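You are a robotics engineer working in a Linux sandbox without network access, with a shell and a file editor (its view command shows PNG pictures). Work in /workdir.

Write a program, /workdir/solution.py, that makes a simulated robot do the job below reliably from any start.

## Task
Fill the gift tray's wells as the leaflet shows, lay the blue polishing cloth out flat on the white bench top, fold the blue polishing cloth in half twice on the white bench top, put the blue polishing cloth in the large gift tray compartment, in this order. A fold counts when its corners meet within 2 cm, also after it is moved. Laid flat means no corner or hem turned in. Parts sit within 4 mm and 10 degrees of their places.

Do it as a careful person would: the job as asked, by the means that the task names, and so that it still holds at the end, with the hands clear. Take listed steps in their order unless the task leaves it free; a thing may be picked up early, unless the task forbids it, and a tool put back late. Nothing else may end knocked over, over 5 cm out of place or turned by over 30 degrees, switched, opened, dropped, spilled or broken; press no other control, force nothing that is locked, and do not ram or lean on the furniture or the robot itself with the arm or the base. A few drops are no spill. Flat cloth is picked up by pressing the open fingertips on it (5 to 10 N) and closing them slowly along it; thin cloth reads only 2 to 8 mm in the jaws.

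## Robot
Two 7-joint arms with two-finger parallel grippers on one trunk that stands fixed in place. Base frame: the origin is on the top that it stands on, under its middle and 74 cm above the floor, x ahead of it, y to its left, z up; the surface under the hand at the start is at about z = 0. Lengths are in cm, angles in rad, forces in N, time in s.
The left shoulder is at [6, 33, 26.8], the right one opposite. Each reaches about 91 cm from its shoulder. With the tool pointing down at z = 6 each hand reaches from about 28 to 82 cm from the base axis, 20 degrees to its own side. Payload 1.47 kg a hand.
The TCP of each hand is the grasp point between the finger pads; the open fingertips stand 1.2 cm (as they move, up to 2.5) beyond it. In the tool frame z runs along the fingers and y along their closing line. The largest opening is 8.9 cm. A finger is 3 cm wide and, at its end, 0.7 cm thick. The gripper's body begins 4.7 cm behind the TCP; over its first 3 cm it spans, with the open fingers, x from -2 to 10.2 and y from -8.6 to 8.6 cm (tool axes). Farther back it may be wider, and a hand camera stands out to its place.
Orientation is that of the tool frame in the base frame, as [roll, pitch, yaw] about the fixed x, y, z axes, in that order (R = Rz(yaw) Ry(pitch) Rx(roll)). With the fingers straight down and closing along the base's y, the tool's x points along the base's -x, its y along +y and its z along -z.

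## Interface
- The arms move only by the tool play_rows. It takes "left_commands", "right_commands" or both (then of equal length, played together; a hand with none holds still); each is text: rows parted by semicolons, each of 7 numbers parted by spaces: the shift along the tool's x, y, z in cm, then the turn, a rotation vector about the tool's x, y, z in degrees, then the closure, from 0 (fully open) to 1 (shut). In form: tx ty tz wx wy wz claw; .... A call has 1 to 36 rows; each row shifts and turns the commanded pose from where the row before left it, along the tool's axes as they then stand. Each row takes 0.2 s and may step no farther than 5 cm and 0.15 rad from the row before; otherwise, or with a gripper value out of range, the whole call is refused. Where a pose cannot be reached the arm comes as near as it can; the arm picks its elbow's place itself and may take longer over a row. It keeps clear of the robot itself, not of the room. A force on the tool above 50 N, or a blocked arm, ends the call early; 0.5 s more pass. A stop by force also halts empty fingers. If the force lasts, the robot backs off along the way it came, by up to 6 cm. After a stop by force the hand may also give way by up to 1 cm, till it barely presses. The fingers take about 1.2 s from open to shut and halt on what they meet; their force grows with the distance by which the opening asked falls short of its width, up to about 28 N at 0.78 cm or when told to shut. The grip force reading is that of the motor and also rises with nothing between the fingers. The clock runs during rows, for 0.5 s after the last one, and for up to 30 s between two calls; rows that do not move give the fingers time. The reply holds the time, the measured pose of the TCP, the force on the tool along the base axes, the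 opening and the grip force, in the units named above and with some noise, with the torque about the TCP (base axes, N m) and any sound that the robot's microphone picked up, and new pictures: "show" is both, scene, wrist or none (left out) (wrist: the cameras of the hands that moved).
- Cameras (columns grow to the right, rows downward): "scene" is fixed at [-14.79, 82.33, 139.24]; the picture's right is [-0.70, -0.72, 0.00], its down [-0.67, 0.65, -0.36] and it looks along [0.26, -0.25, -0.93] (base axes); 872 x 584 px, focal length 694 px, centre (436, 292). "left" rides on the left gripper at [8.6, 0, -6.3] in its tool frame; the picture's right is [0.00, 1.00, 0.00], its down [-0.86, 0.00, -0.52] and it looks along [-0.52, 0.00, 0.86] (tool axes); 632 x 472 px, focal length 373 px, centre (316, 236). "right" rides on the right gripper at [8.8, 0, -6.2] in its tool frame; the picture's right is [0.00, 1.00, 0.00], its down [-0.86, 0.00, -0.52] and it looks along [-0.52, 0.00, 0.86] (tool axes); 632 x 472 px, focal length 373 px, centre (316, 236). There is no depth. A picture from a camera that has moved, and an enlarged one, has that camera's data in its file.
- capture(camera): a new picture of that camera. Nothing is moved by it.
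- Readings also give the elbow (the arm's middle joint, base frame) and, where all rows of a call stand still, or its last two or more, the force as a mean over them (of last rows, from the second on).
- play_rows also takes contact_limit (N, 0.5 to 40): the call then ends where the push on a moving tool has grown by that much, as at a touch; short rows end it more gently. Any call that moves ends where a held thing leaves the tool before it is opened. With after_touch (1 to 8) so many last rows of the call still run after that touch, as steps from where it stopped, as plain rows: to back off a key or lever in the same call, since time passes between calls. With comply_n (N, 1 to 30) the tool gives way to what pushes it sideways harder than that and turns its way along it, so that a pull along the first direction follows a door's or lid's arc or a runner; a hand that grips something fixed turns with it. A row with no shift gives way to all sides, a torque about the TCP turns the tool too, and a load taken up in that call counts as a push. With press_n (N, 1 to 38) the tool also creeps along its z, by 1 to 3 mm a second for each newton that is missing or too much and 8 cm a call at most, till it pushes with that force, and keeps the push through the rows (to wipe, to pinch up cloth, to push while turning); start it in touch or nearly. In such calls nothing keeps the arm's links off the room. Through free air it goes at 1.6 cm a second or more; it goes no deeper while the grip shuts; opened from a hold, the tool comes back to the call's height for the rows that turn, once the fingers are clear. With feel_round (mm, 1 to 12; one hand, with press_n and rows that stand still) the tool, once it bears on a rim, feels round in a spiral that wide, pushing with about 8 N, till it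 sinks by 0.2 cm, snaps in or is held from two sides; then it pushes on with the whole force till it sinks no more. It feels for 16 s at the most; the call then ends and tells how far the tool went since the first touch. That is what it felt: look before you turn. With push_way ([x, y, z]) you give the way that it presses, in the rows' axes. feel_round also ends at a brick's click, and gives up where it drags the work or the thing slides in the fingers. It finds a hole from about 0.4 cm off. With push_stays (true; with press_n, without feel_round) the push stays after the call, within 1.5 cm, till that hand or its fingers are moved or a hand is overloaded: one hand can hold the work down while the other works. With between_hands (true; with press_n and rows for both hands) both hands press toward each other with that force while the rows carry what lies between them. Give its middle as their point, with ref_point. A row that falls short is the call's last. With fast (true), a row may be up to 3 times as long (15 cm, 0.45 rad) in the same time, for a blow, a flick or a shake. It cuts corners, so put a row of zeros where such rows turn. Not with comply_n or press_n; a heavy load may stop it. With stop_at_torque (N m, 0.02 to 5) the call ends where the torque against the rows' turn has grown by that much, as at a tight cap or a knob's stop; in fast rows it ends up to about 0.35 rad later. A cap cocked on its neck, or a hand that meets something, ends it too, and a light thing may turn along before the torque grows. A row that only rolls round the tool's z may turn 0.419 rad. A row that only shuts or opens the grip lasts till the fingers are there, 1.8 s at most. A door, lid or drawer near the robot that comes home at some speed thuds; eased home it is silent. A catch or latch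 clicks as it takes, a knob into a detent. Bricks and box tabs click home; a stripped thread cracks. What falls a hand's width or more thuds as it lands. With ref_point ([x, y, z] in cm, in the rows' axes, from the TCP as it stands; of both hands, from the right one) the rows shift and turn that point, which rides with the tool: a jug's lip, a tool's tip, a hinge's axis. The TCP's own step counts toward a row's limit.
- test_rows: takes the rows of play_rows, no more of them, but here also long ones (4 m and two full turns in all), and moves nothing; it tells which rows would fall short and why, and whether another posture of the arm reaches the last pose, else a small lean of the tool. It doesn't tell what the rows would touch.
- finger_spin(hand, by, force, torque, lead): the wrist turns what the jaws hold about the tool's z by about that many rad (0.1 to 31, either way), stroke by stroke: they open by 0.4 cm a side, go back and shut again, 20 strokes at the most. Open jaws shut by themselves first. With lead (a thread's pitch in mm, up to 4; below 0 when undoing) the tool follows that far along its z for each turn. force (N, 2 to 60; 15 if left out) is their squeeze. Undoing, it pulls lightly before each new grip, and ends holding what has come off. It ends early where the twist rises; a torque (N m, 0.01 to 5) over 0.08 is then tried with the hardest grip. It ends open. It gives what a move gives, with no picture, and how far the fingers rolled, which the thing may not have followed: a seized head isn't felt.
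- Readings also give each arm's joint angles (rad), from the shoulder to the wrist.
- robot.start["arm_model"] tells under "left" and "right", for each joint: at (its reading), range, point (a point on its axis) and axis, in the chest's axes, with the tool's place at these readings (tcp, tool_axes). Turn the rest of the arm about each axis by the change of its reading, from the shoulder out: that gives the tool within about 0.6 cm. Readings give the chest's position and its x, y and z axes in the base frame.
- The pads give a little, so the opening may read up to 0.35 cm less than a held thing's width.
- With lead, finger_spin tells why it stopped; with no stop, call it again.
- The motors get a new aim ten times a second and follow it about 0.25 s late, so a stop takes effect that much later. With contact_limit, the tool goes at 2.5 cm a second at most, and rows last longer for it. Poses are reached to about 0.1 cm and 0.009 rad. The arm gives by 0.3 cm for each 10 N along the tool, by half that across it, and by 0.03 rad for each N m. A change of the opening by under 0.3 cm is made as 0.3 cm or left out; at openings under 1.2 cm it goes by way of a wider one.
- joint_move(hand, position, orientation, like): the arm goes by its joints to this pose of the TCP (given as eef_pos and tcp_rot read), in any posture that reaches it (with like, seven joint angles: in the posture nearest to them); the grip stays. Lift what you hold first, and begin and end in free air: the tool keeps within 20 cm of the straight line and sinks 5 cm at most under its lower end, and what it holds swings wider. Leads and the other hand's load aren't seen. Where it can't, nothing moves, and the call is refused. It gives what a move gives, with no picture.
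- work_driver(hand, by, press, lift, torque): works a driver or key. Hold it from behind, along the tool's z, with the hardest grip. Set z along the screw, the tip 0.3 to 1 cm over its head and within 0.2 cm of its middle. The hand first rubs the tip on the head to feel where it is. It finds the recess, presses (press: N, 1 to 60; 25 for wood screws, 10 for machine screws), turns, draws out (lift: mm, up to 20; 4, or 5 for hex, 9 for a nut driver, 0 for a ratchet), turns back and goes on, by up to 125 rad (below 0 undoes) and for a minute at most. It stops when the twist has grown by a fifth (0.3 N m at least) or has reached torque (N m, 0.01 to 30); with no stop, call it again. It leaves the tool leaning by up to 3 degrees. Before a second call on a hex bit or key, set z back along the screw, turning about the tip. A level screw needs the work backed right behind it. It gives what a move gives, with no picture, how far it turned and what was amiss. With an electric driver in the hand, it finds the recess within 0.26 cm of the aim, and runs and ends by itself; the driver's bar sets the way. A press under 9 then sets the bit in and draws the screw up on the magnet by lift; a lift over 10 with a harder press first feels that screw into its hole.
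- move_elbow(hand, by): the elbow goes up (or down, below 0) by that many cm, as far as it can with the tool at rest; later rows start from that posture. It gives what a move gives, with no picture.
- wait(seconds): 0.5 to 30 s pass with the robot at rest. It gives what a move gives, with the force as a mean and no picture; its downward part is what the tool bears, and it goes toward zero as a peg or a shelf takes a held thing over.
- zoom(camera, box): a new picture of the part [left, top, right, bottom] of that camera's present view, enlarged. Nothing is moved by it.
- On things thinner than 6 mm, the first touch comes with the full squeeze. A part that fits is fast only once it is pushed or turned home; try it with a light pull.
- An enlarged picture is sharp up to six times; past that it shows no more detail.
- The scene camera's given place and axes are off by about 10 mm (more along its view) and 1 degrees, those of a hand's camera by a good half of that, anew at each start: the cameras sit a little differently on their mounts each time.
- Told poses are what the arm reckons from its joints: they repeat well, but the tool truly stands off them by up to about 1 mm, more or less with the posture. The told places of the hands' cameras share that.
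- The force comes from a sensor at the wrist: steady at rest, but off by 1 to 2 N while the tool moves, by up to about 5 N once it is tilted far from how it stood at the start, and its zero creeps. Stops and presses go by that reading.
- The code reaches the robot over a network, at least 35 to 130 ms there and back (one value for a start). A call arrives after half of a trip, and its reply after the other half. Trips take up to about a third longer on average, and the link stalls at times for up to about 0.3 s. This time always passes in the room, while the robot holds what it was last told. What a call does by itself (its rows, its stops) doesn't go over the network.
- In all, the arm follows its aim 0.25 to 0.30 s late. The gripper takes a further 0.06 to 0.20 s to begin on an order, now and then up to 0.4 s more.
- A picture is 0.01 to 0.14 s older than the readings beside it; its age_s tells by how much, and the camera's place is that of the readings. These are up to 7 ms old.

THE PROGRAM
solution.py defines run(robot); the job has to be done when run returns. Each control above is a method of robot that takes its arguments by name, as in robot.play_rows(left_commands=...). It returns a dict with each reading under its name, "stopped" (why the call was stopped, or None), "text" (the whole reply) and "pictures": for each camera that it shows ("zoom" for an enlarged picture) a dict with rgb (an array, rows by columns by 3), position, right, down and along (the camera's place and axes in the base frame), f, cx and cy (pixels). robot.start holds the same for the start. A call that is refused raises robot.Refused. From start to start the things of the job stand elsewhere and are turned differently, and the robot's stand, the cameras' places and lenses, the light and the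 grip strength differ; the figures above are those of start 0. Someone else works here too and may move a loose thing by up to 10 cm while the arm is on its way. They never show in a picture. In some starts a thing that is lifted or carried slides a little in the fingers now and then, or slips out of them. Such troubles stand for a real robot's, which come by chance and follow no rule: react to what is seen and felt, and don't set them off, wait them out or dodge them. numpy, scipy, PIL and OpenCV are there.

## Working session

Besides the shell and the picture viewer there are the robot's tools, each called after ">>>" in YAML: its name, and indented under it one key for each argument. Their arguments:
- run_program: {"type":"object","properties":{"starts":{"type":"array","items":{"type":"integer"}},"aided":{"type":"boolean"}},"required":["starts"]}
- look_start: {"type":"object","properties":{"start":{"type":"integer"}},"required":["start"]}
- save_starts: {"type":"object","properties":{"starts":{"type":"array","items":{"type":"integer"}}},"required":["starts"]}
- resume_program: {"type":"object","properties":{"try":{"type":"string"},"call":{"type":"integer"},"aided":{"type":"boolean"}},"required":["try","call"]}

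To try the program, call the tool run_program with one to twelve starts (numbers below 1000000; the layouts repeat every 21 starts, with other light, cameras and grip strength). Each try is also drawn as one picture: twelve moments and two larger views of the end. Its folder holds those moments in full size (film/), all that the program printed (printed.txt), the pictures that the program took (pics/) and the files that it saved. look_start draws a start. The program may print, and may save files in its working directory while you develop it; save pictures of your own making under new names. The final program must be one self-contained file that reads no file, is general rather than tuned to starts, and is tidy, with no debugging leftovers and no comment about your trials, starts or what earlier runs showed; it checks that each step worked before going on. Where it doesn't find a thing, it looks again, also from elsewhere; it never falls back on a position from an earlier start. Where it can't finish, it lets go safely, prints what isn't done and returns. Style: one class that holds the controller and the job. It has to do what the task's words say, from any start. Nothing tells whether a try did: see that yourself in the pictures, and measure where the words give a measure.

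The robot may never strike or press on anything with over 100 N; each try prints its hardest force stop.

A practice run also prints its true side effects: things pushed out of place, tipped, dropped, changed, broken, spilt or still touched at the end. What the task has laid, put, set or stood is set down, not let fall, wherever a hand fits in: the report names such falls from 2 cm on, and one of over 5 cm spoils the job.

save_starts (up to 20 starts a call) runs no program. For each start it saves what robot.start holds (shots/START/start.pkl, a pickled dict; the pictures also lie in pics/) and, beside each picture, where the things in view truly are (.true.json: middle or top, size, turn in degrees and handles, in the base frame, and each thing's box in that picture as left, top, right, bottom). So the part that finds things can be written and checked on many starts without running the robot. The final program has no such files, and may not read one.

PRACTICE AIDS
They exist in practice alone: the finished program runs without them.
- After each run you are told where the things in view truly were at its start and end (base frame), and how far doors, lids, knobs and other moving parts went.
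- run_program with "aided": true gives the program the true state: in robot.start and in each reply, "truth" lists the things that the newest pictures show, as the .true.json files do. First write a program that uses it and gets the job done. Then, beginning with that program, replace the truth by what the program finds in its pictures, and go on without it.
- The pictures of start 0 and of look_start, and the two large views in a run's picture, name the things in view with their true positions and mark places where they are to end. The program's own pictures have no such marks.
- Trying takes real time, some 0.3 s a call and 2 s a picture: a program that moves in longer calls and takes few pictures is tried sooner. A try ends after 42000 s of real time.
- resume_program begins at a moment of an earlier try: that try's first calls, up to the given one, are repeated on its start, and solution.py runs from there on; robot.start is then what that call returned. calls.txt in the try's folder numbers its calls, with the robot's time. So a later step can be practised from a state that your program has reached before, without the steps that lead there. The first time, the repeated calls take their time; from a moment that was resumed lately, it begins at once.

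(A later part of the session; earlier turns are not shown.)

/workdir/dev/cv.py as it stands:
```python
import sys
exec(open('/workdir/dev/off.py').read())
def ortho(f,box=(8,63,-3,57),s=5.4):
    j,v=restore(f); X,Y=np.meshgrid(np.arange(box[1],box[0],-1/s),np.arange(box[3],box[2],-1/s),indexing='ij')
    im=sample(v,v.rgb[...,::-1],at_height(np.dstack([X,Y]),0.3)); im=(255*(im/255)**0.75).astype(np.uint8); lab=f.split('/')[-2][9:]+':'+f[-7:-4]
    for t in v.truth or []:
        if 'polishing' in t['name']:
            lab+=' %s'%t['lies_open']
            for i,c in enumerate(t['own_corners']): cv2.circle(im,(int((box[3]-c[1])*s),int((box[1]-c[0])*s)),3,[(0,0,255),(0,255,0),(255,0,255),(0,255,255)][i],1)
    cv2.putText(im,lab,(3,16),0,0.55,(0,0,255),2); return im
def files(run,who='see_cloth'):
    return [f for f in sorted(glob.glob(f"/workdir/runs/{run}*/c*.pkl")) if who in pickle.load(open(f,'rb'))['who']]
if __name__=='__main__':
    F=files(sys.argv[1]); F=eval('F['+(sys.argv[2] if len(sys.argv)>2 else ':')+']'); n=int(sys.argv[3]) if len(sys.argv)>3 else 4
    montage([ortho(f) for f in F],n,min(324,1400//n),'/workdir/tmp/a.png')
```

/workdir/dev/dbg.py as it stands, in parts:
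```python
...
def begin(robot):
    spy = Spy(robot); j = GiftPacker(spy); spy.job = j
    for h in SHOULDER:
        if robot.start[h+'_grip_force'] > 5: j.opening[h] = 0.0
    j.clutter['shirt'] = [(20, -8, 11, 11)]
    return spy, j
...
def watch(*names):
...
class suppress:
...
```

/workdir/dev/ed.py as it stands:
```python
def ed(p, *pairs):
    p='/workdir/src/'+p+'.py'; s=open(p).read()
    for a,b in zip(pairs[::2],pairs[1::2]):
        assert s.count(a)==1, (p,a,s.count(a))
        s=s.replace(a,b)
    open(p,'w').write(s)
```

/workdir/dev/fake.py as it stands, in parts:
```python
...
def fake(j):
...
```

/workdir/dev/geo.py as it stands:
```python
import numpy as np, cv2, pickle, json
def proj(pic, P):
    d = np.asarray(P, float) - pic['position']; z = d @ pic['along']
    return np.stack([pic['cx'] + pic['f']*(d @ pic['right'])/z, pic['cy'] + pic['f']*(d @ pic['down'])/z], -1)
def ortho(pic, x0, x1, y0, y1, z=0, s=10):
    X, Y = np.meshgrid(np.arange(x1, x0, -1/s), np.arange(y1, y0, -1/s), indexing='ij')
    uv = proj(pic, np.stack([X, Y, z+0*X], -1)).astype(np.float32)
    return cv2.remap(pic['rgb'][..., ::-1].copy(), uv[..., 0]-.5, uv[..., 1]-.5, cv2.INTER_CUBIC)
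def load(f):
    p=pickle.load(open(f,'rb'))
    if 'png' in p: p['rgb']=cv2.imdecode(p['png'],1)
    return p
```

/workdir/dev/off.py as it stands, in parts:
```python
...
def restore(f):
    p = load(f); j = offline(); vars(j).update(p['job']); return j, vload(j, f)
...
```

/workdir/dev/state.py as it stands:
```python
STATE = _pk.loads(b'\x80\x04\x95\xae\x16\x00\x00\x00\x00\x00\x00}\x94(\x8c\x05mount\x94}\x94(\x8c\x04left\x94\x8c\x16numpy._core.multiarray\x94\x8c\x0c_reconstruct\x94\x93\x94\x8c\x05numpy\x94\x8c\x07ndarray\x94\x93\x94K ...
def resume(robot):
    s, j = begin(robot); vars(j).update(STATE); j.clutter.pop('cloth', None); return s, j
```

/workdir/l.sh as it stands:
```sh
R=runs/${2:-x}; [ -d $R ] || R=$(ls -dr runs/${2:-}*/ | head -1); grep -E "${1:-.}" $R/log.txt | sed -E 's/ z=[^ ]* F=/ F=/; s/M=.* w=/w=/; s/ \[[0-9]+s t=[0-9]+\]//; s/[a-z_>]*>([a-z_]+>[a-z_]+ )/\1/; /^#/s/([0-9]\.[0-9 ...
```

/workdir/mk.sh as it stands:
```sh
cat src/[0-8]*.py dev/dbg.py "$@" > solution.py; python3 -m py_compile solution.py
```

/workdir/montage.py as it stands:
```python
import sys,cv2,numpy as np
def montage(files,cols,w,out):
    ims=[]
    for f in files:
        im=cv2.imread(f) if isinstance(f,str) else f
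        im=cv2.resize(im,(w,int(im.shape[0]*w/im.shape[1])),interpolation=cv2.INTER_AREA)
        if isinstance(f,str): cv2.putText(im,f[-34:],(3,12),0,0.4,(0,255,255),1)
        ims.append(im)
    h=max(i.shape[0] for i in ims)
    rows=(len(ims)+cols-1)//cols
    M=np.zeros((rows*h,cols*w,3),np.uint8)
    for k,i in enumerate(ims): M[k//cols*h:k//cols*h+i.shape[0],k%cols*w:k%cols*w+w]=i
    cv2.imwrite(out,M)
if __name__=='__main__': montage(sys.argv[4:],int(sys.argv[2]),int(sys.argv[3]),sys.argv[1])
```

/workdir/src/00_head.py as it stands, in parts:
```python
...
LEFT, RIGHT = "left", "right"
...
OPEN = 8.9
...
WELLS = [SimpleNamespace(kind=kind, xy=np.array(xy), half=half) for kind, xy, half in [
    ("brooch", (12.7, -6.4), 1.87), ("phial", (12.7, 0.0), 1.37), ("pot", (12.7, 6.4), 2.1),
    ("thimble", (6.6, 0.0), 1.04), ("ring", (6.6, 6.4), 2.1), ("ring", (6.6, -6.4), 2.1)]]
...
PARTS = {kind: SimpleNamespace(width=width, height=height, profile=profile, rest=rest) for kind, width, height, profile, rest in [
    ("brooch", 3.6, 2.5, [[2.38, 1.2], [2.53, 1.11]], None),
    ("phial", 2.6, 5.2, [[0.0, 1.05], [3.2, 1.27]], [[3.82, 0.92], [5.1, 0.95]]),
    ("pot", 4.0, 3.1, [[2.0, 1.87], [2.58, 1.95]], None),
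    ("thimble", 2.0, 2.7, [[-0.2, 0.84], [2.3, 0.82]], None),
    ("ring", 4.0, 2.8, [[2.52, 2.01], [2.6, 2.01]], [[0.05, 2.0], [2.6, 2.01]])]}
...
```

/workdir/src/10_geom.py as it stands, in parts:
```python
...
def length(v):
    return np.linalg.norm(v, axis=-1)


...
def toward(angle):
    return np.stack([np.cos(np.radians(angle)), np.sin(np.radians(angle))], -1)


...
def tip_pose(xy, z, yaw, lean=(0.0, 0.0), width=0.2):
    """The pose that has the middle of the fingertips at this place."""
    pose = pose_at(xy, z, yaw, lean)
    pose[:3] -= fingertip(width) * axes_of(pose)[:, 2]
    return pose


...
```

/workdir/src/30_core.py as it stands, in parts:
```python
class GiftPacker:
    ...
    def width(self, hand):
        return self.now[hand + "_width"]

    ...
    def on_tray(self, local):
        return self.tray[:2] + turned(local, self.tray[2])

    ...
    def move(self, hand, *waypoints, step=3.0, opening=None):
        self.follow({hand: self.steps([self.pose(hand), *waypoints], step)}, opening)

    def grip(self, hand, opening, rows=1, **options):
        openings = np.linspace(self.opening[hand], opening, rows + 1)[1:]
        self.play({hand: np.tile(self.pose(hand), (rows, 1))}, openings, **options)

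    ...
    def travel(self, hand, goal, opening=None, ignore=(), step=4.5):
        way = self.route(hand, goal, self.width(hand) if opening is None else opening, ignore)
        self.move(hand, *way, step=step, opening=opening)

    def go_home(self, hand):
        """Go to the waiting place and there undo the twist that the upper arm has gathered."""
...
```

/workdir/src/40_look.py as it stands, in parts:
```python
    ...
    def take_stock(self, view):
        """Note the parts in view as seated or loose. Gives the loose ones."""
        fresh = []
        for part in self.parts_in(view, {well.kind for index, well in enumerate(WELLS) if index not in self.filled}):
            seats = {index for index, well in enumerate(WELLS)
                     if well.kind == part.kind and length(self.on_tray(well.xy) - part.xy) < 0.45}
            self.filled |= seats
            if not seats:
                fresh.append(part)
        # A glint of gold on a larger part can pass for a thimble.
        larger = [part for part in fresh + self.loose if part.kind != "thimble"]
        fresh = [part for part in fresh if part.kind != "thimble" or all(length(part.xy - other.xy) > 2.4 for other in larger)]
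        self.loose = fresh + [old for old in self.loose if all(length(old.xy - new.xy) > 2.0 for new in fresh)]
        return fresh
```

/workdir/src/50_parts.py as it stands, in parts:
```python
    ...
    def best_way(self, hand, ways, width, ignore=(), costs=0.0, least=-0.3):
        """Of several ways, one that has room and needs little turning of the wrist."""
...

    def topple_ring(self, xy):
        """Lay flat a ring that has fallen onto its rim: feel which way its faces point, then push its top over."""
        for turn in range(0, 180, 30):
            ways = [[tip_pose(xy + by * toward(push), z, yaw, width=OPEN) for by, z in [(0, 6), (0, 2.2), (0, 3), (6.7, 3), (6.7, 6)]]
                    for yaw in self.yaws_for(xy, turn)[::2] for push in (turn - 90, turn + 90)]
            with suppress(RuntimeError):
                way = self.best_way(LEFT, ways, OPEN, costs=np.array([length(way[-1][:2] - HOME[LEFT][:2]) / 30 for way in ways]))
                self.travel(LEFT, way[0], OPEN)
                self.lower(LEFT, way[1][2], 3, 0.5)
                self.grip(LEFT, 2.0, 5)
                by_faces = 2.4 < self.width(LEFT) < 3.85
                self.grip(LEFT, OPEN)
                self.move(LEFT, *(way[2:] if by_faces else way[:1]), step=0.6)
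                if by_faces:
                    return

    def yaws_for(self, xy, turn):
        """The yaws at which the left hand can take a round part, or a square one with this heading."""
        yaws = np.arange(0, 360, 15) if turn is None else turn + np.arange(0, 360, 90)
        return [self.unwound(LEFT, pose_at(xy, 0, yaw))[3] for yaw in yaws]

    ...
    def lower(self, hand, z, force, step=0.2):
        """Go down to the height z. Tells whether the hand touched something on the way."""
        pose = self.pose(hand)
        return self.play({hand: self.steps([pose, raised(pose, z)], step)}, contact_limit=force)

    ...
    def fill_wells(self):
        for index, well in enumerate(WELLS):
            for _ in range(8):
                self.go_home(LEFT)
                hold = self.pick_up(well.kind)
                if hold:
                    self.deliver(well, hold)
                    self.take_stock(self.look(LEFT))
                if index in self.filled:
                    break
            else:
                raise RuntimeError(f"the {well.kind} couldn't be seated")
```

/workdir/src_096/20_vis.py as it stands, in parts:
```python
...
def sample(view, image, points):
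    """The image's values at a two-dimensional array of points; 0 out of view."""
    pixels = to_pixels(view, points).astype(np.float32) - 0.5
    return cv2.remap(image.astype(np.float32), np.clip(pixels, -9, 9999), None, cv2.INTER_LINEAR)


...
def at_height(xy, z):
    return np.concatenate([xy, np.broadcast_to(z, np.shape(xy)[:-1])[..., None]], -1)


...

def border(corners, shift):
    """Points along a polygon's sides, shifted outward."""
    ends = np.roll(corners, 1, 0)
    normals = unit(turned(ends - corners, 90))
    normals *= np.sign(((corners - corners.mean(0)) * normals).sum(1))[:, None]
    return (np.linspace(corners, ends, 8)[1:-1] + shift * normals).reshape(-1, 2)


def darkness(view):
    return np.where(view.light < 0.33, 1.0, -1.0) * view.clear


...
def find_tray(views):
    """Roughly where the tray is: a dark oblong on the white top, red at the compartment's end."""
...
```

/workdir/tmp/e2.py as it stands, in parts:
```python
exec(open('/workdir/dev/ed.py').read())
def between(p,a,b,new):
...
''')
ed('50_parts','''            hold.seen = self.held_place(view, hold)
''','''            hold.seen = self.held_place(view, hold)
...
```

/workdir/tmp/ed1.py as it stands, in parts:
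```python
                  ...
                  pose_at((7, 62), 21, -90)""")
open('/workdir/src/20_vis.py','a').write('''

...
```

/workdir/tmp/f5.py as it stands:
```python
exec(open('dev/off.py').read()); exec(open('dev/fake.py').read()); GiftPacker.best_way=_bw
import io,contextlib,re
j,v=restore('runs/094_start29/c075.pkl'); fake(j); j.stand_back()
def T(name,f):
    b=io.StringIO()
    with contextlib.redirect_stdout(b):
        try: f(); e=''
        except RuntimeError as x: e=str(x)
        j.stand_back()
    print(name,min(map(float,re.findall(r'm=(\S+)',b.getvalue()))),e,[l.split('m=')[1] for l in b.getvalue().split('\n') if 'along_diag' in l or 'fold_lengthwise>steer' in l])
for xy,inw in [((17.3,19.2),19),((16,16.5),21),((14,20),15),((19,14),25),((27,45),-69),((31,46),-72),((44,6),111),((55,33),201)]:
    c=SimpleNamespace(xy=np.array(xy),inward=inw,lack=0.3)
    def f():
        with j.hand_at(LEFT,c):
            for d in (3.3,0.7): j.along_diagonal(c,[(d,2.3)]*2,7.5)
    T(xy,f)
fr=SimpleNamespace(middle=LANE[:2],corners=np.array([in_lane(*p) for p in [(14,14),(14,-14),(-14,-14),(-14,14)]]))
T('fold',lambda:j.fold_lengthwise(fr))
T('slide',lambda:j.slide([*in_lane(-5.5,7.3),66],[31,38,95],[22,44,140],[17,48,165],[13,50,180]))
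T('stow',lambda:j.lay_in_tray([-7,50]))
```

```bash
cd /workdir; python3 - <<'E'
exec(open('dev/ed.py').read())
ed('50_parts','''tip_pose(xy + by * toward(push), z, yaw, width=OPEN) for by, z in''','''tip_pose(xy + by * toward(push), z, yaw, lean, OPEN) for by, z in''',
'''for push in (turn - 90, turn + 90)]''','''for push in (turn - 90, turn + 90) for lean in [(0, 0), (-14, 5)]]''')
E
cat > tmp/g1.py <<'E'
exec(open('tmp/f5.py').read().split('for xy,inw')[0])
j,v=restore('runs/096_start60/c183.pkl'); fake(j); j.topple_ring(np.array([48.6,33.9]))
E
python3 tmp/g1.py | tail -32 | cut -c1-150; sed -n '150,160p' runs/096_start60/calls.txt | cut -c1-200; sh l.sh . 096_start60 | sed -n '/#140/,/#158/p'
```

```text
0s _gh>travel m=7.3 [  27   -4   26 -120    0    0]
0s _gh>travel m=3.2 [  32   58   24 -135    0    0]
0s topple_ring>travel m=2.4 [  48   34    7 -180  -14    5]
0s topple_ring>lower m=2.6 [  48   34    3 -180  -14    5]
0s topple_ring>grip m=4.6 [  48   34    3 -180  -14    5]
0s topple_ring>grip m=4.6 [  48   34    3 -180  -14    5]
0s topple_ring m=2.4 [  48   34    7 -180  -14    5]
0s topple_ring>travel m=2.4 [  48   34    7 -150  -14    5]
0s topple_ring>lower m=2.6 [  48   34    3 -150  -14    5]
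0s topple_ring>grip m=4.6 [  48   34    3 -150  -14    5]
0s topple_ring>grip m=4.6 [  48   34    3 -150  -14    5]
0s topple_ring m=2.4 [  48   34    7 -150  -14    5]
0s topple_ring>travel m=2.4 [  48   34    7 -120  -14    5]
0s topple_ring>lower m=2.6 [  48   34    3 -120  -14    5]
0s topple_ring>grip m=4.6 [  48   34    3 -120  -14    5]
0s topple_ring>grip m=4.6 [  48   34    3 -120  -14    5]
0s topple_ring m=2.4 [  48   34    7 -120  -14    5]
0s topple_ring>travel m=2.4 [ 48  34   7 -90 -14   5]
0s topple_ring>lower m=2.6 [ 48  34   3 -90 -14   5]
0s topple_ring>grip m=4.6 [ 48  34   3 -90 -14   5]
0s topple_ring>grip m=4.6 [ 48  34   3 -90 -14   5]
0s topple_ring m=2.4 [ 48  34   7 -90 -14   5]
0s topple_ring>travel m=2.4 [ 48  34   7 -60 -14   5]
0s topple_ring>lower m=2.6 [ 48  34   3 -60 -14   5]
0s topple_ring>grip m=4.6 [ 48  34   3 -60 -14   5]
0s topple_ring>grip m=4.6 [ 48  34   3 -60 -14   5]
0s topple_ring m=2.4 [ 48  34   7 -60 -14   5]
0s topple_ring>travel m=2.4 [ 48  34   7 -30 -14   5]
0s topple_ring>lower m=2.6 [ 48  34   3 -30 -14   5]
0s topple_ring>grip m=4.6 [ 48  34   3 -30 -14   5]
0s topple_ring>grip m=4.6 [ 48  34   3 -30 -14   5]
0s topple_ring m=2.4 [ 48  34   7 -30 -14   5]
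150 228.7 s play_rows
151 230.2 s play_rows
152 231.5 s play_rows
153 232.4 s play_rows
154 233.5 s wait
155 233.6 s capture
156 236.2 s play_rows
157 240.7 s play_rows
158 241.8 s wait
159 241.9 s capture
160 246.1 s play_rows
#140 travel>move l [ 31.8 58.0 24. -134.9 -0.0 0.0] F=[-0.2 -0.1 -0.1] w=4.49
#141 travel>move l [ 47.0 37.0 8.0 -134.9 -0.0 0.0] F=[-0.2 -0.4 0.1] w=5.5
#143 cap left work>fill_wells>pick_up>approach>look
#144 pick_up>move l [ 48.4 38.3 8.3 -134.9 -0.1 -0.0] F=[-0.3 -0.2 -0.1] w=5.5
#145 fill_wells>pick_up l [ 48.4 38.5 3.5 -134.9 -0.0 0.0] F=[-0.3 -0.3 0. ] w=5.5
#146 pick_up>move l [ 48.4 38.3 3.6 -134.9 -0.0 0.0] F=[-0.1 -0.1 0. ] w=5.5
#147 pick_up>grip l [ 48.4 38.4 3.6 -135.0 0.0 -0.4] F=[0. 0. 0.3] w=4.02
#149 cap left work>fill_wells>pick_up>look
#150 fill_wells>pick_up l [ 48.6 38.6 8.2 -135.0 0.3 0.0] F=[-0.1 0.1 -0.2] w=4.02
#151 deliver>carry l [ 44.2 42.1 13.9 -135.0 0.0 0.3] F=[-0.2 0.1 0.2] w=3.08
 !! stopped in row 5 (left hand): the held thing left the tool; the commanded pose is now the measured one
#152 let_go>grip l [ 44.2 42.1 13.9 -135.0 0.1 0.2] F=[-0.2 -0.3 0.1] w=4.49
#153 let_go>move l [ 44.2 42.1 13.9 -135.0 0.1 0.2] F=[ 0. -0.2 0. ] w=4.49
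#155 cap left work>fill_wells>look
#156 travel>move l [ 32.0 57.9 23.9 -135.0 0.1 0.2] F=[-0.1 -0.1 -0.1] w=4.49
#157 travel>move l [ 21.9 70.0 32.0 0.1 -22.5 -0.1] F=[0. 0.4 0.5] w=8.89
#159 cap left pick_up>approach>seek>survey>look_from>look
#160 travel>move l [ 32.0 52.0 34.0 -89.7 0.3 -18.1 ] F=[-0.2 0.1 -1. ] w=8.89
#162 cap left pick_up>approach>seek>survey>look_from>look
#163 travel>move l [ 20.0 82.9 33.9 -90.1 -0.0 -17.9] F=[-0.1 0. -1. ] w=8.89
#165 cap left pick_up>approach>seek>survey>look_from>look
TRAY [14.41 68.44 9.38]
#166 travel>move l [ 17.0 61.0 32.0 0.0 -21.8 0.0] F=[0.1 0.5 0.5] w=8.89
#168 cap left pick_up>approach>seek>survey>look_from>look
#169 travel>move l [ 26.8 43.0 34.0 -90.2 -0.5 -18.2] F=[ 0. -0.1 -0.8] w=8.89
#171 cap left pick_up>approach>seek>survey>look_from>look
#172 travel>move l [ 15.0 73.9 34. -89.9 0.0 -17.9] F=[-0.3 0. -1.1] w=8.89
#174 cap left pick_up>approach>seek>survey>look_from>look
TRAY [14.56 68.44 11.25]
#175 travel>move l [ 27.9 67.0 31.9 0.1 -22. -0.0] F=[0.1 0.6 0.5] w=8.89
#177 cap left pick_up>approach>seek>survey>look_from>look
#178 travel>move l [ 38.0 49.0 34. -90.3 0.0 -17.8] F=[ 0.4 0.2 -1.2] w=8.89
#180 cap left pick_up>approach>seek>survey>look_from>look
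#181 travel>move l [ 25.9 79.8 33.9 -89.8 -0.1 -18.2] F=[-0.2 0.2 -0.9] w=8.89
#183 cap left pick_up>approach>seek>survey>look_from>look
TRAY [13.94 69.38 8.75]
 !! RAISE no upright ring was found <lambda>>fill_wells>pick_up>approach>seek
FAIL Traceback (most recent call last):
 File "solution.py", line 1516, in run
 try: f(robot)
 ~^^^^^^^
 File "solution.py", line 1577, in run
 j.work(); print('DONE')
 ~~~~~~^^
 File "solution.py", line 1437, in work
 self.fill_wells()
 ~~~~~~~~~~~~~~~^^
 File "solution.py", line 1570, in <lambda>
 GiftPacker.fill_wells = lambda j: (_fw(j), LOG('FILLED', j.filled))
 ~~~^^^
 File "solution.py", line 955, in fill_wells
 hold = self.pick_up(well.kind)
 File "solution.py", line 861, in pick_up
 part, way = self.approach(kind, width + 1.5)
 ~~~~~~~~~~~~~^^^^^^^^^^^^^^^^^^^
 File "solution.py", line 848, in approach
 known = self.seek(kind)
 File "solution.py", line 810, in seek
 raise RuntimeError(f"no upright {kind} was found")
<run_path>.RuntimeError: no upright ring was found
```

```bash
cd /workdir; cat > dev/st.py <<'E'
import sys,glob,pickle
fs=sorted(glob.glob(f'/workdir/runs/{sys.argv[1]}/c*.pkl'),key=lambda f:int(f.split('/c')[-1][:-4]))
if len(sys.argv)>2: fs=[f for f in fs if int(f.split('/c')[-1][:-4])<=int(sys.argv[2])]
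p=pickle.load(open(fs[-1],'rb'))['job']
open('/workdir/dev/state.py','w').write('STATE = _pk.loads(%r)\n'%pickle.dumps({k:p[k] for k in ('mount','white','tray','leaflet','clutter','filled','loose')})+'''def resume(robot):
    s, j = begin(robot); vars(j).update(STATE)
    if len(j.filled) == 6: j.clutter.pop('cloth', None)
    return s, j
''')
E
python3 dev/st.py 096_start60 159; cat > dev/e43.py <<'E'
@guarded
def run(robot):
    s, j = resume(robot); watch('topple_ring>grip', 'topple_ring>move')
    j.fill_wells(); j.go_home(LEFT); print('DONE')
E
sh mk.sh dev/state.py dev/e43.py
```

```text
(no output)
```

>>> resume_program:
  try: "096_start60"
  call: 155
  aided: true

```text
start 60: the program ran to its end; ended at 322 s after 55 calls; force stops 0; side effects: none; picture: runs/097_start60/film.png
truly, at the start (base frame, cm): gift tray middle [14.7, 68.6, 1.1], turned -81.0 degrees; napkin ring middle [48.5, 38.5, 1.4], turned -78.0 degrees; thimble middle [37.7, 27.0, 1.4], turned -66.0 degrees; napkin ring middle [36.2, 68.7, 1.4], turned -73.0 degrees; pill pot middle [38.9, 44.3, 1.6], turned -122.0 degrees; polish phial middle [30.5, 49.9, 2.6], turned -78.0 degrees; brooch mount middle [13.7, 90.0, 1.3], turned -102.0 degrees; blue polishing cloth middle [19.5, 44.7, 1.6], its own corners [[13.7, 49.4, 0.1], [9.6, 43.4, 1.0], [29.2, 41.0, 0.1], [22.7, 53.4, 0.1]], 26% lying open; white bench top top [29.6, 19.2, 0.0], turned -90.0 degrees; large gift tray compartment top [8.5, 67.6, 0.4], turned -81.0 degrees; yellow t-shirt middle [19.9, -7.1, 3.2], its own corners (two of the hem, then the upper outer ends) [[12.0, -7.5, 0.1], [19.2, -6.7, 0.1], [24.8, -16.9, 0.1], [14.4, 0.6, 0.1]], the middle of its top edge [28.3, -9.3, 0.5],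 20% lying open
truly, at the end (base frame, cm): gift tray middle [14.8, 68.6, 1.1], turned -81.0 degrees; napkin ring middle [48.6, 33.9, 1.9], turned 16.0 degrees; thimble middle [21.2, 69.6, 1.9], turned -66.0 degrees; napkin ring middle [20.3, 76.0, 1.9], turned -103.0 degrees; pill pot middle [26.3, 76.9, 2.1], turned 133.0 degrees; polish phial middle [27.3, 70.7, 3.1], turned -71.0 degrees; brooch mount middle [28.3, 64.3, 1.8], turned -81.0 degrees; blue polishing cloth middle [19.5, 44.7, 1.6], its own corners [[13.7, 49.4, 0.1], [9.6, 43.4, 1.0], [29.2, 41.0, 0.1], [22.7, 53.4, 0.1]], 26% lying open; white bench top top [29.6, 19.2, 0.0], turned -90.0 degrees; large gift tray compartment top [8.6, 67.7, 0.4], turned -81.0 degrees; yellow t-shirt middle [19.9, -7.1, 3.2], its own corners (two of the hem, then the upper outer ends) [[12.0, -7.5, 0.1], [19.2, -6.7, 0.1], [24.8, -16.9, 0.1], [14.4, 0.6, 0.1]], the middle of its top edge [28.3, -9.3, 0.5], 20% lying open; leaflet middle [50.6, 73.0, 13.3], turned -89.0 degrees
FAIL RuntimeError('no upright brooch was found')
```

```bash
cd /workdir; python3 - <<'E'
exec(open('dev/ed.py').read())
ed('50_parts','''            for _ in range(8):
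                self.go_home(LEFT)
''','''            for _ in range(8):
                if index in self.filled:
                    break
                self.go_home(LEFT)
''','''                if index in self.filled:
                    break
            else:
                raise''','''            if index not in self.filled:
                raise''')
E
sh mk.sh dev/state.py dev/e43.py
```

```text
(no output)
```

>>> resume_program:
  try: "096_start60"
  call: 155
  aided: true

```text
start 60: the program ran to its end; ended at 421 s after 106 calls; force stops 0; side effects: none; picture: runs/098_start60/film.png
truly, at the start (base frame, cm): gift tray middle [14.7, 68.6, 1.1], turned -81.0 degrees; napkin ring middle [48.5, 38.5, 1.4], turned -78.0 degrees; thimble middle [37.7, 27.0, 1.4], turned -66.0 degrees; napkin ring middle [36.2, 68.7, 1.4], turned -73.0 degrees; pill pot middle [38.9, 44.3, 1.6], turned -122.0 degrees; polish phial middle [30.5, 49.9, 2.6], turned -78.0 degrees; brooch mount middle [13.7, 90.0, 1.3], turned -102.0 degrees; blue polishing cloth middle [19.5, 44.7, 1.6], its own corners [[13.7, 49.4, 0.1], [9.6, 43.4, 1.0], [29.2, 41.0, 0.1], [22.7, 53.4, 0.1]], 26% lying open; white bench top top [29.6, 19.2, 0.0], turned -90.0 degrees; large gift tray compartment top [8.5, 67.6, 0.4], turned -81.0 degrees; yellow t-shirt middle [19.9, -7.1, 3.2], its own corners (two of the hem, then the upper outer ends) [[12.0, -7.5, 0.1], [19.2, -6.7, 0.1], [24.8, -16.9, 0.1], [14.4, 0.6, 0.1]], the middle of its top edge [28.3, -9.3, 0.5], 20% lying open
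truly, at the end (base frame, cm): gift tray middle [14.8, 68.6, 1.1], turned -81.0 degrees; napkin ring middle [47.1, 40.4, 1.9], turned 30.0 degrees; thimble middle [21.2, 69.6, 1.9], turned -66.0 degrees; napkin ring middle [20.3, 76.0, 1.9], turned -103.0 degrees; pill pot middle [26.3, 76.9, 2.1], turned 133.0 degrees; polish phial middle [27.3, 70.7, 3.1], turned -71.0 degrees; brooch mount middle [28.3, 64.3, 1.8], turned -81.0 degrees; blue polishing cloth middle [19.5, 44.7, 1.6], its own corners [[13.7, 49.4, 0.1], [9.6, 43.4, 1.0], [29.2, 41.0, 0.1], [22.7, 53.4, 0.1]], 26% lying open; white bench top top [29.6, 19.2, 0.0], turned -90.0 degrees; large gift tray compartment top [8.6, 67.7, 0.4], turned -81.0 degrees; yellow t-shirt middle [19.9, -7.1, 3.2], its own corners (two of the hem, then the upper outer ends) [[12.0, -7.5, 0.1], [19.2, -6.7, 0.1], [24.8, -16.9, 0.1], [14.4, 0.6, 0.1]], the middle of its top edge [28.3, -9.3, 0.5], 20% lying open; leaflet middle [50.6, 73.0, 13.3], turned -89.0 degrees
FAIL RuntimeError("the ring couldn't be seated")
```

```bash
cd /workdir; sh l.sh . 098_start60 | grep -v '^CLOTH' | cut -c1-130 | head -70; cat dev/fp.py dev/cp.py
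```

```text
#1 travel>move l [ 32.0 57.9 23.9 -135.0 0.0 0.1] F=[-0.1 -0.1 0.1] w=4.49
#2 travel>move l [ 21.8 69.9 31.9 0.1 -21.8 -0.2] F=[0.2 0.4 0.4] w=8.89
#4 cap left pick_up>approach>seek>survey>look_from>look
#5 travel>move l [ 32.0 52. 34.0 -90.0 -0.3 -17.8] F=[-0.2 0.1 -1. ] w=8.89
#7 cap left pick_up>approach>seek>survey>look_from>look
#8 travel>move l [ 19.9 83.0 34.1 -90.0 -0.2 -17.8] F=[-0.3 -0.2 -0.6] w=8.89
#10 cap left pick_up>approach>seek>survey>look_from>look
TRAY [14.25 68.44 9.38]
#11 travel>move l [ 47.9 33.3 7.0 -179.8 -13.8 4.8] F=[0.2 0. 0.7] w=8.89
#12 topple_ring>lower l [ 47.9 33.2 3.3 -179.8 -13.8 4.8] F=[0. 0.1 0.6] w=8.89
#13 topple_ring>grip l [ 47.9 33.2 3.3 -179.8 -13.8 4.8] F=[0. 0.1 0.9] w=2.81
#14 cap left pick_up>approach>seek>topple_ring>grip
#15 topple_ring>grip l [ 47.9 33.2 3.2 -179.8 -13.8 4.8] F=[-0.1 0.1 0.7] w=8.89
#16 cap left pick_up>approach>seek>topple_ring>grip
#17 topple_ring>move l [ 48.1 40.0 7.1 179.6 -13.8 4.8] F=[0. 0.3 0.3] w=8.89
#18 cap left approach>seek>topple_ring>move
#19 travel>move l [ 16.8 60.9 31.9 0.3 -22.1 -0.0] F=[ 0. -0.1 0.3] w=8.89
#21 cap left pick_up>approach>seek>survey>look_from>look
#22 travel>move l [ 14.9 74.0 33.9 -89.8 -0.1 -17.8] F=[-0.1 0.1 -0.9] w=8.89
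#24 cap left pick_up>approach>seek>survey>look_from>look
TRAY [15.03 68.75 8.12]
 !! RAISE no room for the left hand pick_up>approach>seek>topple_ring>best_way
#25 travel>move l [ 48. 36.6 7.1 -150.0 0.0 -0.0] F=[-0.3 -0.2 0.5] w=8.89
#26 topple_ring>lower l [ 47.9 36.7 3.4 -149.9 -0.1 -0.0] F=[0.5 0.1 0.5] w=8.89
#27 topple_ring>grip l [ 47.9 36.7 3.4 -149.9 -0.1 -0.0] F=[-0.8 -0.3 2.7] w=2.81
#28 cap left pick_up>approach>seek>topple_ring>grip
#29 topple_ring>grip l [ 47.9 36.7 3.3 -149.9 -0.1 -0.0] F=[-0.2 0. 0.2] w=8.89
#30 cap left pick_up>approach>seek>topple_ring>grip
#31 topple_ring>move l [ 44.6 42.4 7.1 -149.9 -0.1 -0.0] F=[ 0. -0.1 0. ] w=8.89
#32 cap left approach>seek>topple_ring>move
#33 travel>move l [ 28.1 67.0 32.1 -0.2 -21.7 -0.1] F=[0.3 0.6 0.4] w=8.89
#35 cap left pick_up>approach>seek>survey>look_from>look
#36 travel>move l [ 38.1 49. 34. -89.9 0.2 -18.1] F=[ 0. 0.3 -0.8] w=8.89
#38 cap left pick_up>approach>seek>survey>look_from>look
#39 travel>move l [ 26.0 80.1 33.8 -90.1 0.0 -17.5] F=[-0.1 0.2 -0.7] w=8.89
#41 cap left pick_up>approach>seek>survey>look_from>look
TRAY [21.75 70.31 12.5 ]
#42 travel>move l [ 19.3 74.3 8.7 -119.7 -0.3 -0.1] F=[-0.2 0.1 0. ] w=5.5
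#44 cap left fill_wells>pick_up>approach>look
#45 pick_up>move l [ 20.2 75.9 8.6 -120.3 0.2 -0. ] F=[-0.1 -0.1 0.1] w=5.5
#46 fill_wells>pick_up l [ 20.2 75.8 4.2 -119.7 -0.2 -0.2 ] F=[-0.1 0.1 0.4] w=5.5
#47 pick_up>grip l [ 20.2 75.8 4.3 -119.7 -0.3 -0.1] F=[0. 0.1 0.2] w=5.5
#48 pick_up>move l [ 20.2 75.8 8.7 -120.3 0.1 0.1] F=[-0.1 0.2 0.2] w=5.5
#49 travel>move l [ 32.1 58.0 24.0 -134.6 0.1 0.0] F=[-0.2 0.2 0.3] w=5.5
#50 fill_wells>go_home l [ 31.9 58.0 23.9 -135.1 0.1 -0.1] F=[-0.1 0.1 -0.1] w=5.5
#51 travel>move l [ 18.9 74.2 8.6 -134.7 0.1 0.2] F=[0.1 0. 0. ] w=5.5
#53 cap left fill_wells>pick_up>approach>look
#54 pick_up>move l [ 20.1 75.9 8.6 -135.0 -0.2 0.0] F=[-0.1 0. 0.1] w=5.5
#55 fill_wells>pick_up l [ 20.1 75.9 4.3 -135.0 -0.0 -0.3] F=[ 0. -0.6 1.2] w=5.42
#56 pick_up>grip l [ 20.1 75.8 4.4 -135.0 0.0 -0.2] F=[-0.2 0.3 0.1] w=5.5
#57 pick_up>move l [ 20.2 75.9 8.6 -135.0 -0.1 -0.0] F=[-0.1 -0.1 0. ] w=5.5
#58 travel>move l [ 32.1 58.2 24.0 -135.0 0.1 0.2] F=[0. 0.1 0.1] w=5.5
#59 travel>move l [ 18.8 74.4 8.7 -135.0 -0.1 -0.0] F=[-0.3 0.2 0. ] w=5.5
#61 cap left fill_wells>pick_up>approach>look
#62 pick_up>move l [ 20.1 75.9 8.6 -135.0 -0.1 -0.0] F=[0.2 0.3 0.1] w=5.5
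#63 fill_wells>pick_up l [ 20.1 75.8 4.3 -135.0 0.3 -0.0] F=[0.3 0.4 1. ] w=5.5
#64 pick_up>grip l [ 20.1 75.8 4.3 -135.0 0.2 -0.0] F=[0.2 0. 0.7] w=5.42
#65 pick_up>move l [ 20.1 75.8 8.7 -134.6 -0.2 -0.3] F=[ 0.1 -0.2 0.2] w=5.5
#66 travel>move l [ 32.0 58.1 24. -135.1 0.3 0.3] F=[ 0. -0.1 0.2] w=5.5
#67 travel>move l [ 18.7 74.5 8.5 -135.0 -0.1 -0.0] F=[-0.2 0.2 0. ] w=5.5
#69 cap left fill_wells>pick_up>approach>look
#70 pick_up>move l [ 20.2 75.8 8.6 -134.7 0.2 0.3] F=[ 0. -0.4 -0.4] w=5.5
#71 fill_wells>pick_up l [ 20.2 75.9 4.3 -135.1 -0.1 -0.2] F=[ 0.4 -0.1 1. ] w=5.5
#72 pick_up>grip l [ 20.1 75.8 4.4 -135.1 -0.1 -0.2] F=[-0.2 0.2 0.3] w=5.5
#73 pick_up>move l [ 20.2 75.9 8.7 -134.6 0.1 0.1] F=[0. 0.1 0.2] w=5.5
#74 travel>move l [ 31.8 57.8 23.9 -135.1 -0.1 -0.1 ] F=[-0.1 0.1 0.2] w=5.5
#75 travel>move l [ 18.9 74.5 8.7 -135.1 -0.1 -0.1 ] F=[-0.3 0. -0.1] w=5.5
#77 cap left fill_wells>pick_up>approach>look
#78 pick_up>move l [ 20.1 75.9 8.6 -134.6 0.3 -0.0] F=[-0.1 -0.1 0. ] w=5.5
#79 fill_wells>pick_up l [ 20.2 75.9 4.3 -135.0 -0.1 -0.1] F=[ 0.2 -0.5 0.9] w=5.42
exec(open('/workdir/dev/off.py').read())
# pictures after the last spread: RUN_start regex cols width
import re
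ims=[]
for d in sorted(glob.glob(f'/workdir/runs/{sys.argv[1]}')):
  for f in sorted(glob.glob(d+'/c*.pkl'),key=lambda f:int(f.split('/c')[-1][:-4])):
    w=pickle.load(open(f,'rb'))['who']
    if re.search(sys.argv[2],w):
        im=load(f)['rgb'][...,::-1].copy(); cv2.putText(im,d.split('start')[-1]+' '+f.split('/')[-1][:-4],(5,30),0,1,(0,0,255),2); ims.append(im)
montage(ims,int(sys.argv[3]),int(sys.argv[4]),'/workdir/tmp/a.png')
import sys
exec(open('/workdir/dev/cv.py').read().split("if __name__")[0])
# ortho views: RUN cols width start:call,call ...
ims=[]
for a in sys.argv[4:]:
    s,cs=a.split(':')
    for c in cs.split(','):
        f=[f for f in sorted(glob.glob(f'/workdir/runs/{sys.argv[1]}_start{s}/c*.pkl')) if int(f.split('/c')[-1][:-4])<=int(c)][-1]
        im=ortho(f,(10,60,0,50),6); T=[t for t in pickle.load(open(f,'rb'))['truth'] or [] if 'polishing' in t['name']]
        if T: cv2.putText(im,'z '+' '.join(k+'%.1f'%q[2] for k,q in zip('rgmy',T[0]['own_corners'])),(3,294),0,0.55,(0,0,255),2)
        ims.append(im)
montage(ims,int(sys.argv[2]),int(sys.argv[3]),'/workdir/tmp/a.png')
```

```bash
cd /workdir; cat > tmp/g2.py <<'E'
exec(open('dev/off.py').read())
ims=[]
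for n in (14,18,28,35,38,41):
    ims.append(load(f'runs/098_start60/c{n:03d}.pkl')['rgb'][...,::-1].copy())
montage(ims,3,1500,'tmp/a.png')
E
python3 tmp/g2.py
```

```text
(no output)
```

View /workdir/tmp/a.png

```text
read_image /workdir/tmp/a.png failed: ret.returncode=1, ret.stderr=b'convert: the picture is 4500x2240 pixels; each side may be at most 4096\n'
```

```bash
cd /workdir; sed -i 's/3,1500/3,480/' tmp/g2.py; python3 tmp/g2.py
```

```text
(no output)
```

View /workdir/tmp/a.png

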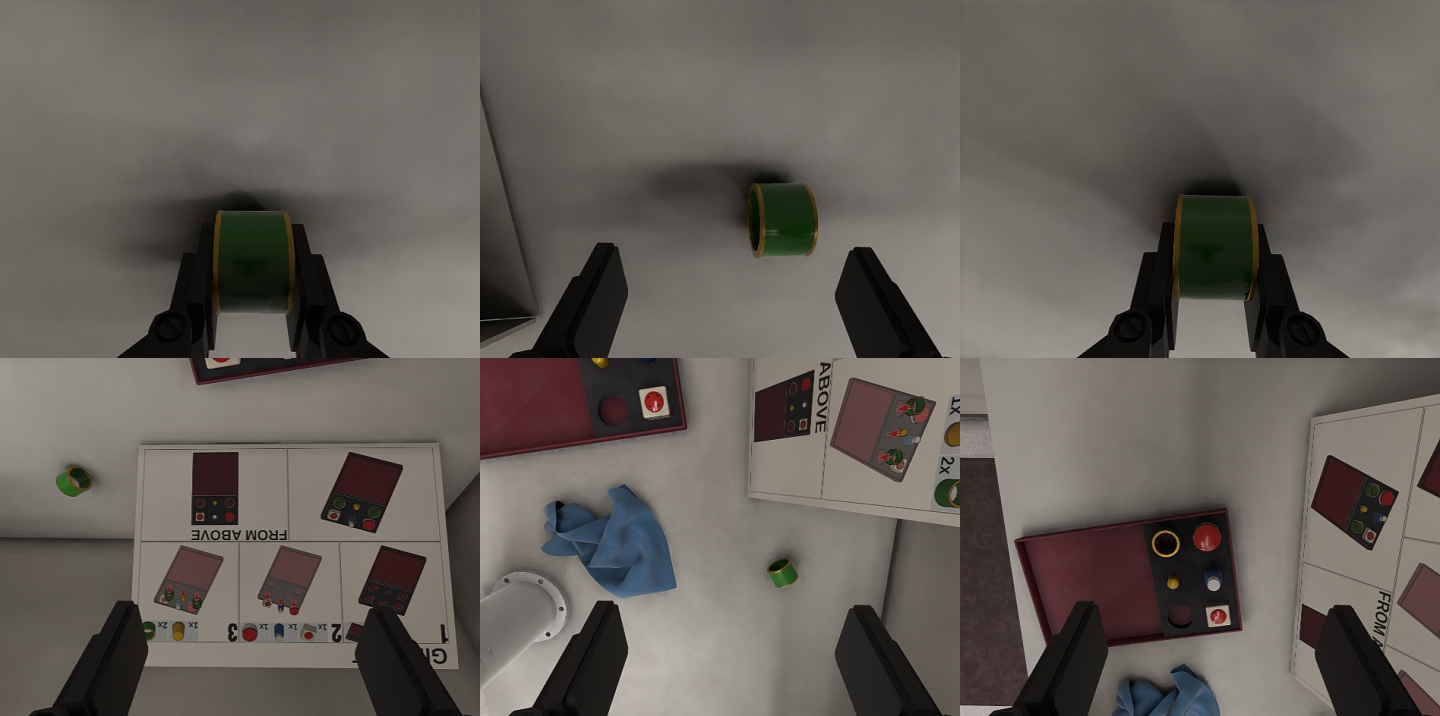

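```bash
cd /workdir; cat > tmp/g3.py <<'E'
exec(open('dev/off.py').read())
vs=[restore(f'runs/098_start60/c{n:03d}.pkl')[1] for n in (35,38,41)]
_bm=best_match
def best_match(images,points,weights,low,high):
    r=_bm(images,points,weights,low,high); t=np.array([14.75,68.6,9.0]); print(r,_bm(images,points,weights,t,t)); return r
print(find_tray(vs))
for v in vs: find_tray([v])
ims=[np.uint8(np.dstack([darkness(v)*100+128,np.sign(v.red-0.15)*v.clear*100+128,v.light*200]).clip(0,255)) for v in vs]
montage(ims,3,480,'tmp/a.png')
E
python3 tmp/g3.py
```

```text
(array([21.75, 70.31, 12.5 ]), np.float64(0.6245442708333333)) (array([13.97, 68.6 ,  8.06]), np.float64(0.80771484375))
[21.75 70.31 12.5 ]
(array([52.53, 74.84, 88.12]), np.float64(0.4129720052083333)) (array([15.22, 66.88,  7.12]), np.float64(0.17916666666666667))
(array([14.25, 67.97,  6.25]), np.float64(0.3411458333333333)) (array([14.28, 67.97,  5.88]), np.float64(0.33932291666666664))
(array([22.22, 70.47, 12.5 ]), np.float64(0.5661458333333333)) (array([13.97, 68.6 ,  6.5 ]), np.float64(0.7353190104166667))
```

```bash
cd /workdir; python3 - <<'E'
exec(open('dev/ed.py').read())
s=open('src/50_parts.py').read()
a=s.index('    def topple_ring'); b=s.index('    def yaws_for')
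s=s[:a]+'''    def topple_ring(self, xy):
        """Lay flat a ring that has fallen onto its rim: grip it by its faces, and tilt it past its balance."""
        thickness, stops = PARTS["ring"].height, [(0, 5, 0), (0, 2, 0), (0, 3, 0), (0, 3.2, 1), (0, 2.6, 1), (4.5, 6, 1)]
        for turn in (0, 90, 45, 135):
            ways = [[tip_pose(xy + out * side, z, yaw, 48 * side if tilted else lean, thickness) for out, z, tilted in stops]
                    for yaw in self.yaws_for(xy, turn)[::2] for side in toward([turn - 90, turn + 90]) for lean in [(0, 0), (-14, 5)]]
            with suppress(RuntimeError):
                above, low, *tilting, away = self.best_way(LEFT, ways, OPEN)
                self.travel(LEFT, above, OPEN)
                self.lower(LEFT, low[2], 3, 0.5)
                self.grip(LEFT, thickness - 0.9, 5)
                if abs(self.width(LEFT) - thickness) < 0.4:
                    self.move(LEFT, *tilting, step=1.0)
                    self.grip(LEFT, thickness + 1.5, 3)
                    return self.move(LEFT, away, step=0.6)
                self.grip(LEFT, OPEN)
                self.move(LEFT, above)

'''+s[b:]
open('src/50_parts.py','w').write(s)
s=open('src/20_vis.py').read()
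a=s.index('def best_match'); b=s.index('def border')
s=s[:a]+'''def grid(low, high, step):
    return np.stack(np.meshgrid(*map(np.arange, low, high + step / 2, step)), -1).reshape(-1, len(step))


def best_match(images, points, weights, low, high):
    """The [x, y, heading] at which a thing's weighted points best suit the views' images, and how well."""
    def rated(poses):
        flat = poses[:, None, :2] + points[:, :1] * toward(poses[:, 2:]) + points[:, 1:2] * toward(poses[:, 2:] + 90)
        seen = sum(sample(view, image, at_height(flat, points[:, 2])) for view, image in images)
        return np.clip(seen, -1, 1).reshape(len(poses), -1) @ weights.ravel() / abs(weights).sum()

    step = np.array([2.5, 2.5, 10.0])
    poses = grid(low, high, step)
    for kept in (20, 10, 3, 3):
        step = step / 2
        poses = (poses[np.argsort(-rated(poses))[:kept], None] + grid(-2 * step, 2 * step, step)).reshape(-1, 3)
    scores = rated(poses)
    return poses[scores > scores.max() - 1e-3].mean(0), scores.max()


'''+s[b:]
open('src/20_vis.py','w').write(s)
ed('40_look','''            self.filled |= seats
            if not seats:
                fresh.append(part)''','''            self.filled |= seats
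            if all(length(self.on_tray(WELLS[index].xy) - part.xy) > 2.0 for index in self.filled):
                fresh.append(part)''')
E
python3 tmp/g3.py; sh mk.sh dev/state.py dev/e43.py
```

```text
(array([14.09, 69.22,  9.38]), np.float64(0.7985026041666666)) (array([13.97, 68.6 ,  8.06]), np.float64(0.80771484375))
[14.09 69.22  9.38]
(array([49.41, 75.16, 84.38]), np.float64(0.3601888020833333)) (array([15.38, 66.57,  8.38]), np.float64(0.17721354166666667))
(array([14.59, 68.33,  3.75]), np.float64(0.33671875)) (array([14.59, 68.29,  4.  ]), np.float64(0.3380208333333333))
(array([14.09, 69.38, 10.  ]), np.float64(0.7086263020833333)) (array([14.75, 68.44,  7.75]), np.float64(0.7132568359375))
```

>>> resume_program:
  try: "096_start60"
  call: 155
  aided: true

```text
start 60: the program ran to its end; ended at 319 s after 50 calls; force stops 0; side effects: none; picture: runs/099_start60/film.png
truly, at the start (base frame, cm): gift tray middle [14.7, 68.6, 1.1], turned -81.0 degrees; napkin ring middle [48.5, 38.5, 1.4], turned -78.0 degrees; thimble middle [37.7, 27.0, 1.4], turned -66.0 degrees; napkin ring middle [36.2, 68.7, 1.4], turned -73.0 degrees; pill pot middle [38.9, 44.3, 1.6], turned -122.0 degrees; polish phial middle [30.5, 49.9, 2.6], turned -78.0 degrees; brooch mount middle [13.7, 90.0, 1.3], turned -102.0 degrees; blue polishing cloth middle [19.5, 44.7, 1.6], its own corners [[13.7, 49.4, 0.1], [9.6, 43.4, 1.0], [29.2, 41.0, 0.1], [22.7, 53.4, 0.1]], 26% lying open; white bench top top [29.6, 19.2, 0.0], turned -90.0 degrees; large gift tray compartment top [8.5, 67.6, 0.4], turned -81.0 degrees; yellow t-shirt middle [19.9, -7.1, 3.2], its own corners (two of the hem, then the upper outer ends) [[12.0, -7.5, 0.1], [19.2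, -6.7, 0.1], [24.8, -16.9, 0.1], [14.4, 0.6, 0.1]], the middle of its top edge [28.3, -9.3, 0.5], 20% lying open
truly, at the end (base frame, cm): gift tray middle [14.8, 68.6, 1.1], turned -81.0 degrees; napkin ring middle [45.1, 35.5, 1.4], turned 4.0 degrees; blue polishing cloth middle [19.5, 44.7, 1.6], its own corners [[13.7, 49.4, 0.1], [9.6, 43.4, 1.0], [29.2, 41.0, 0.1], [22.7, 53.4, 0.1]], 26% lying open; white bench top top [29.6, 19.2, 0.0], turned -90.0 degrees; yellow t-shirt middle [19.9, -7.1, 3.2], its own corners (two of the hem, then the upper outer ends) [[12.0, -7.5, 0.1], [19.2, -6.7, 0.1], [24.8, -16.9, 0.1], [14.4, 0.6, 0.1]], the middle of its top edge [28.3, -9.3, 0.5], 20% lying open; leaflet middle [50.6, 73.0, 13.3], turned -89.0 degrees
FAIL ValueError('cannot reshape array of size 1 into shape (2268,newaxis)')
```

```bash
cd /workdir; grep -v '^CLOTH' runs/099_start60/log.txt | sed -n '9,70p' | sed -E 's/ z=.* w=/ w=/; s/[a-z_>]*>([a-z_]+>[a-z_]+ )/\1/' | cut -c1-150
```

```text
    !! RAISE no room for the left hand pick_up>approach>seek>topple_ring>best_way
#11 [17s t=257] travel>move l [ 47.71  33.52   7.46 -89.87 -13.87   5.23] w=8.89,g=0.0 q3,7=0.7,1.3
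#12 [19s t=260] topple_ring>lower l [ 47.75  33.47   4.41 -90.   -13.86   5.15] w=8.89,g=0.1 q3,7=0.6,1.4
#13 [22s t=263] topple_ring>grip l [ 47.76  33.47   4.41 -90.   -13.86   5.15] w=3.82,g=21.1 q3,7=0.6,1.4
#14 cap left pick_up>approach>seek>topple_ring>grip
#15 [24s t=265] topple_ring>grip l [ 47.76  33.47   4.4  -90.   -13.86   5.15] w=8.89,g=0.2 q3,7=0.6,1.4
#16 cap left pick_up>approach>seek>topple_ring>grip
#17 [25s t=266] topple_ring>move l [ 47.81  33.32   7.5  -89.99 -13.98   5.15] w=8.89,g=0.2 q3,7=0.7,1.3
#18 cap left approach>seek>topple_ring>move
#19 [28s t=268] travel>move l [  47.82   33.32    7.41 -134.77  -14.23    4.9 ] w=8.89,g=0.0 q3,7=0.7,0.5
#20 [29s t=270] topple_ring>lower l [  47.76   33.36    4.38 -134.7   -14.15    4.81] w=8.89,g=0.1 q3,7=0.7,0.7
#21 [31s t=273] topple_ring>grip l [  47.76   33.4     4.38 -134.71  -14.23    4.89] w=4.6,g=22.2 q3,7=0.7,0.7
#22 cap left pick_up>approach>seek>topple_ring>grip
#23 [33s t=275] topple_ring>grip l [  47.76   33.4     4.37 -134.71  -14.23    4.89] w=8.89,g=0.0 q3,7=0.7,0.7
#24 cap left pick_up>approach>seek>topple_ring>grip
#25 [34s t=276] topple_ring>move l [  47.74   33.29    7.4  -135.04  -14.16    5.02] w=8.89,g=0.1 q3,7=0.8,0.5
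#26 cap left approach>seek>topple_ring>move
    !! RAISE no room for the left hand pick_up>approach>seek>topple_ring>best_way
#27 [38s t=281] travel>move l [ 17.15  61.03  32.29   0.2  -21.89  -0.04] w=8.89,g=0.1 q3,7=0.1,1.6
#29 cap left pick_up>approach>seek>survey>look_from>look
#30 [41s t=286] travel>move l [ 15.03  74.08  33.95 -90.32  -0.01 -17.82] w=8.89,g=0.0 q3,7=0.0,0.3
#32 cap left pick_up>approach>seek>survey>look_from>look
TRAY [14.88 68.91  8.12]
    !! RAISE no room for the left hand pick_up>approach>seek>topple_ring>best_way
#33 [46s t=291] travel>move l [ 47.66  35.59   7.43 -89.93   0.09   0.  ] w=8.89,g=0.1 q3,7=0.9,1.7
#34 [48s t=293] topple_ring>lower l [ 47.62  35.69   4.54 -89.82   0.09   0.11] w=8.89,g=0.1 q3,7=0.8,1.8
#35 [51s t=296] topple_ring>grip l [ 47.7   35.69   4.8  -89.87  -0.03   0.11] w=3.63,g=18.7 q3,7=0.8,1.8
#36 cap left pick_up>approach>seek>topple_ring>grip
#37 [52s t=298] topple_ring>grip l [ 47.65  35.67   4.63 -89.87  -0.03   0.23] w=8.85,g=0.1 q3,7=0.8,1.8
#38 cap left pick_up>approach>seek>topple_ring>grip
#39 [53s t=299] topple_ring>move l [ 47.63  35.61   7.57 -89.93   0.09  -0.29] w=8.85,g=0.1 q3,7=0.9,1.7
#40 cap left approach>seek>topple_ring>move
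#41 [58s t=306] travel>move l [47.66 35.61  7.54 44.78 -0.23  0.23] w=8.85,g=0.1 q3,7=1.5,-1.7
#42 [60s t=308] topple_ring>lower l [47.68 35.6   4.5  44.9  -0.15  0.15] w=8.85,g=0.1 q3,7=1.4,-1.7
#43 [63s t=311] topple_ring>grip l [47.65 35.61  4.54 45.01 -0.27  0.27] w=2.81,g=20.3 q3,7=1.4,-1.7
#44 cap left pick_up>approach>seek>topple_ring>grip
#45 [66s t=314] topple_ring>move l [ 46.35  36.97   4.28  44.68 -33.65  33.66] w=2.81,g=21.1 q3,7=1.1,-2.1
#46 cap left approach>seek>topple_ring>move
#47 [69s t=316] topple_ring>grip l [ 46.37  36.98   4.29  44.68 -33.65  33.66] w=4.33,g=0.1 q3,7=1.1,-2.1
#48 cap left pick_up>approach>seek>topple_ring>grip
#49 [71s t=319] topple_ring>move l [ 43.15  40.02   7.69  44.83 -33.74  34.12] w=4.33,g=0.0 q3,7=1.3,-2.4
#50 cap left approach>seek>topple_ring>move
FAIL Traceback (most recent call last):
  File "solution.py", line 1572, in run
    try: f(robot)
         ~^^^^^^^
  File "solution.py", line 1633, in run
    j.fill_wells(); j.go_home(LEFT); print('DONE')
    ~~~~~~~~~~~~^^
  File "solution.py", line 1001, in fill_wells
    hold = self.pick_up(well.kind)
  File "solution.py", line 904, in pick_up
    part, way = self.approach(kind, width + 1.5)
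                ~~~~~~~~~~~~~^^^^^^^^^^^^^^^^^^^
  File "solution.py", line 891, in approach
    known = self.seek(kind)
  File "solution.py", line 827, in seek
    views = self.survey(nudge)
  File "solution.py", line 794, in survey
    leaflet, tray = find_leaflet(views), find_tray(views)
                    ~~~~~~~~~~~~^^^^^^^
  File "solution.py", line 309, in find_leaflet
```

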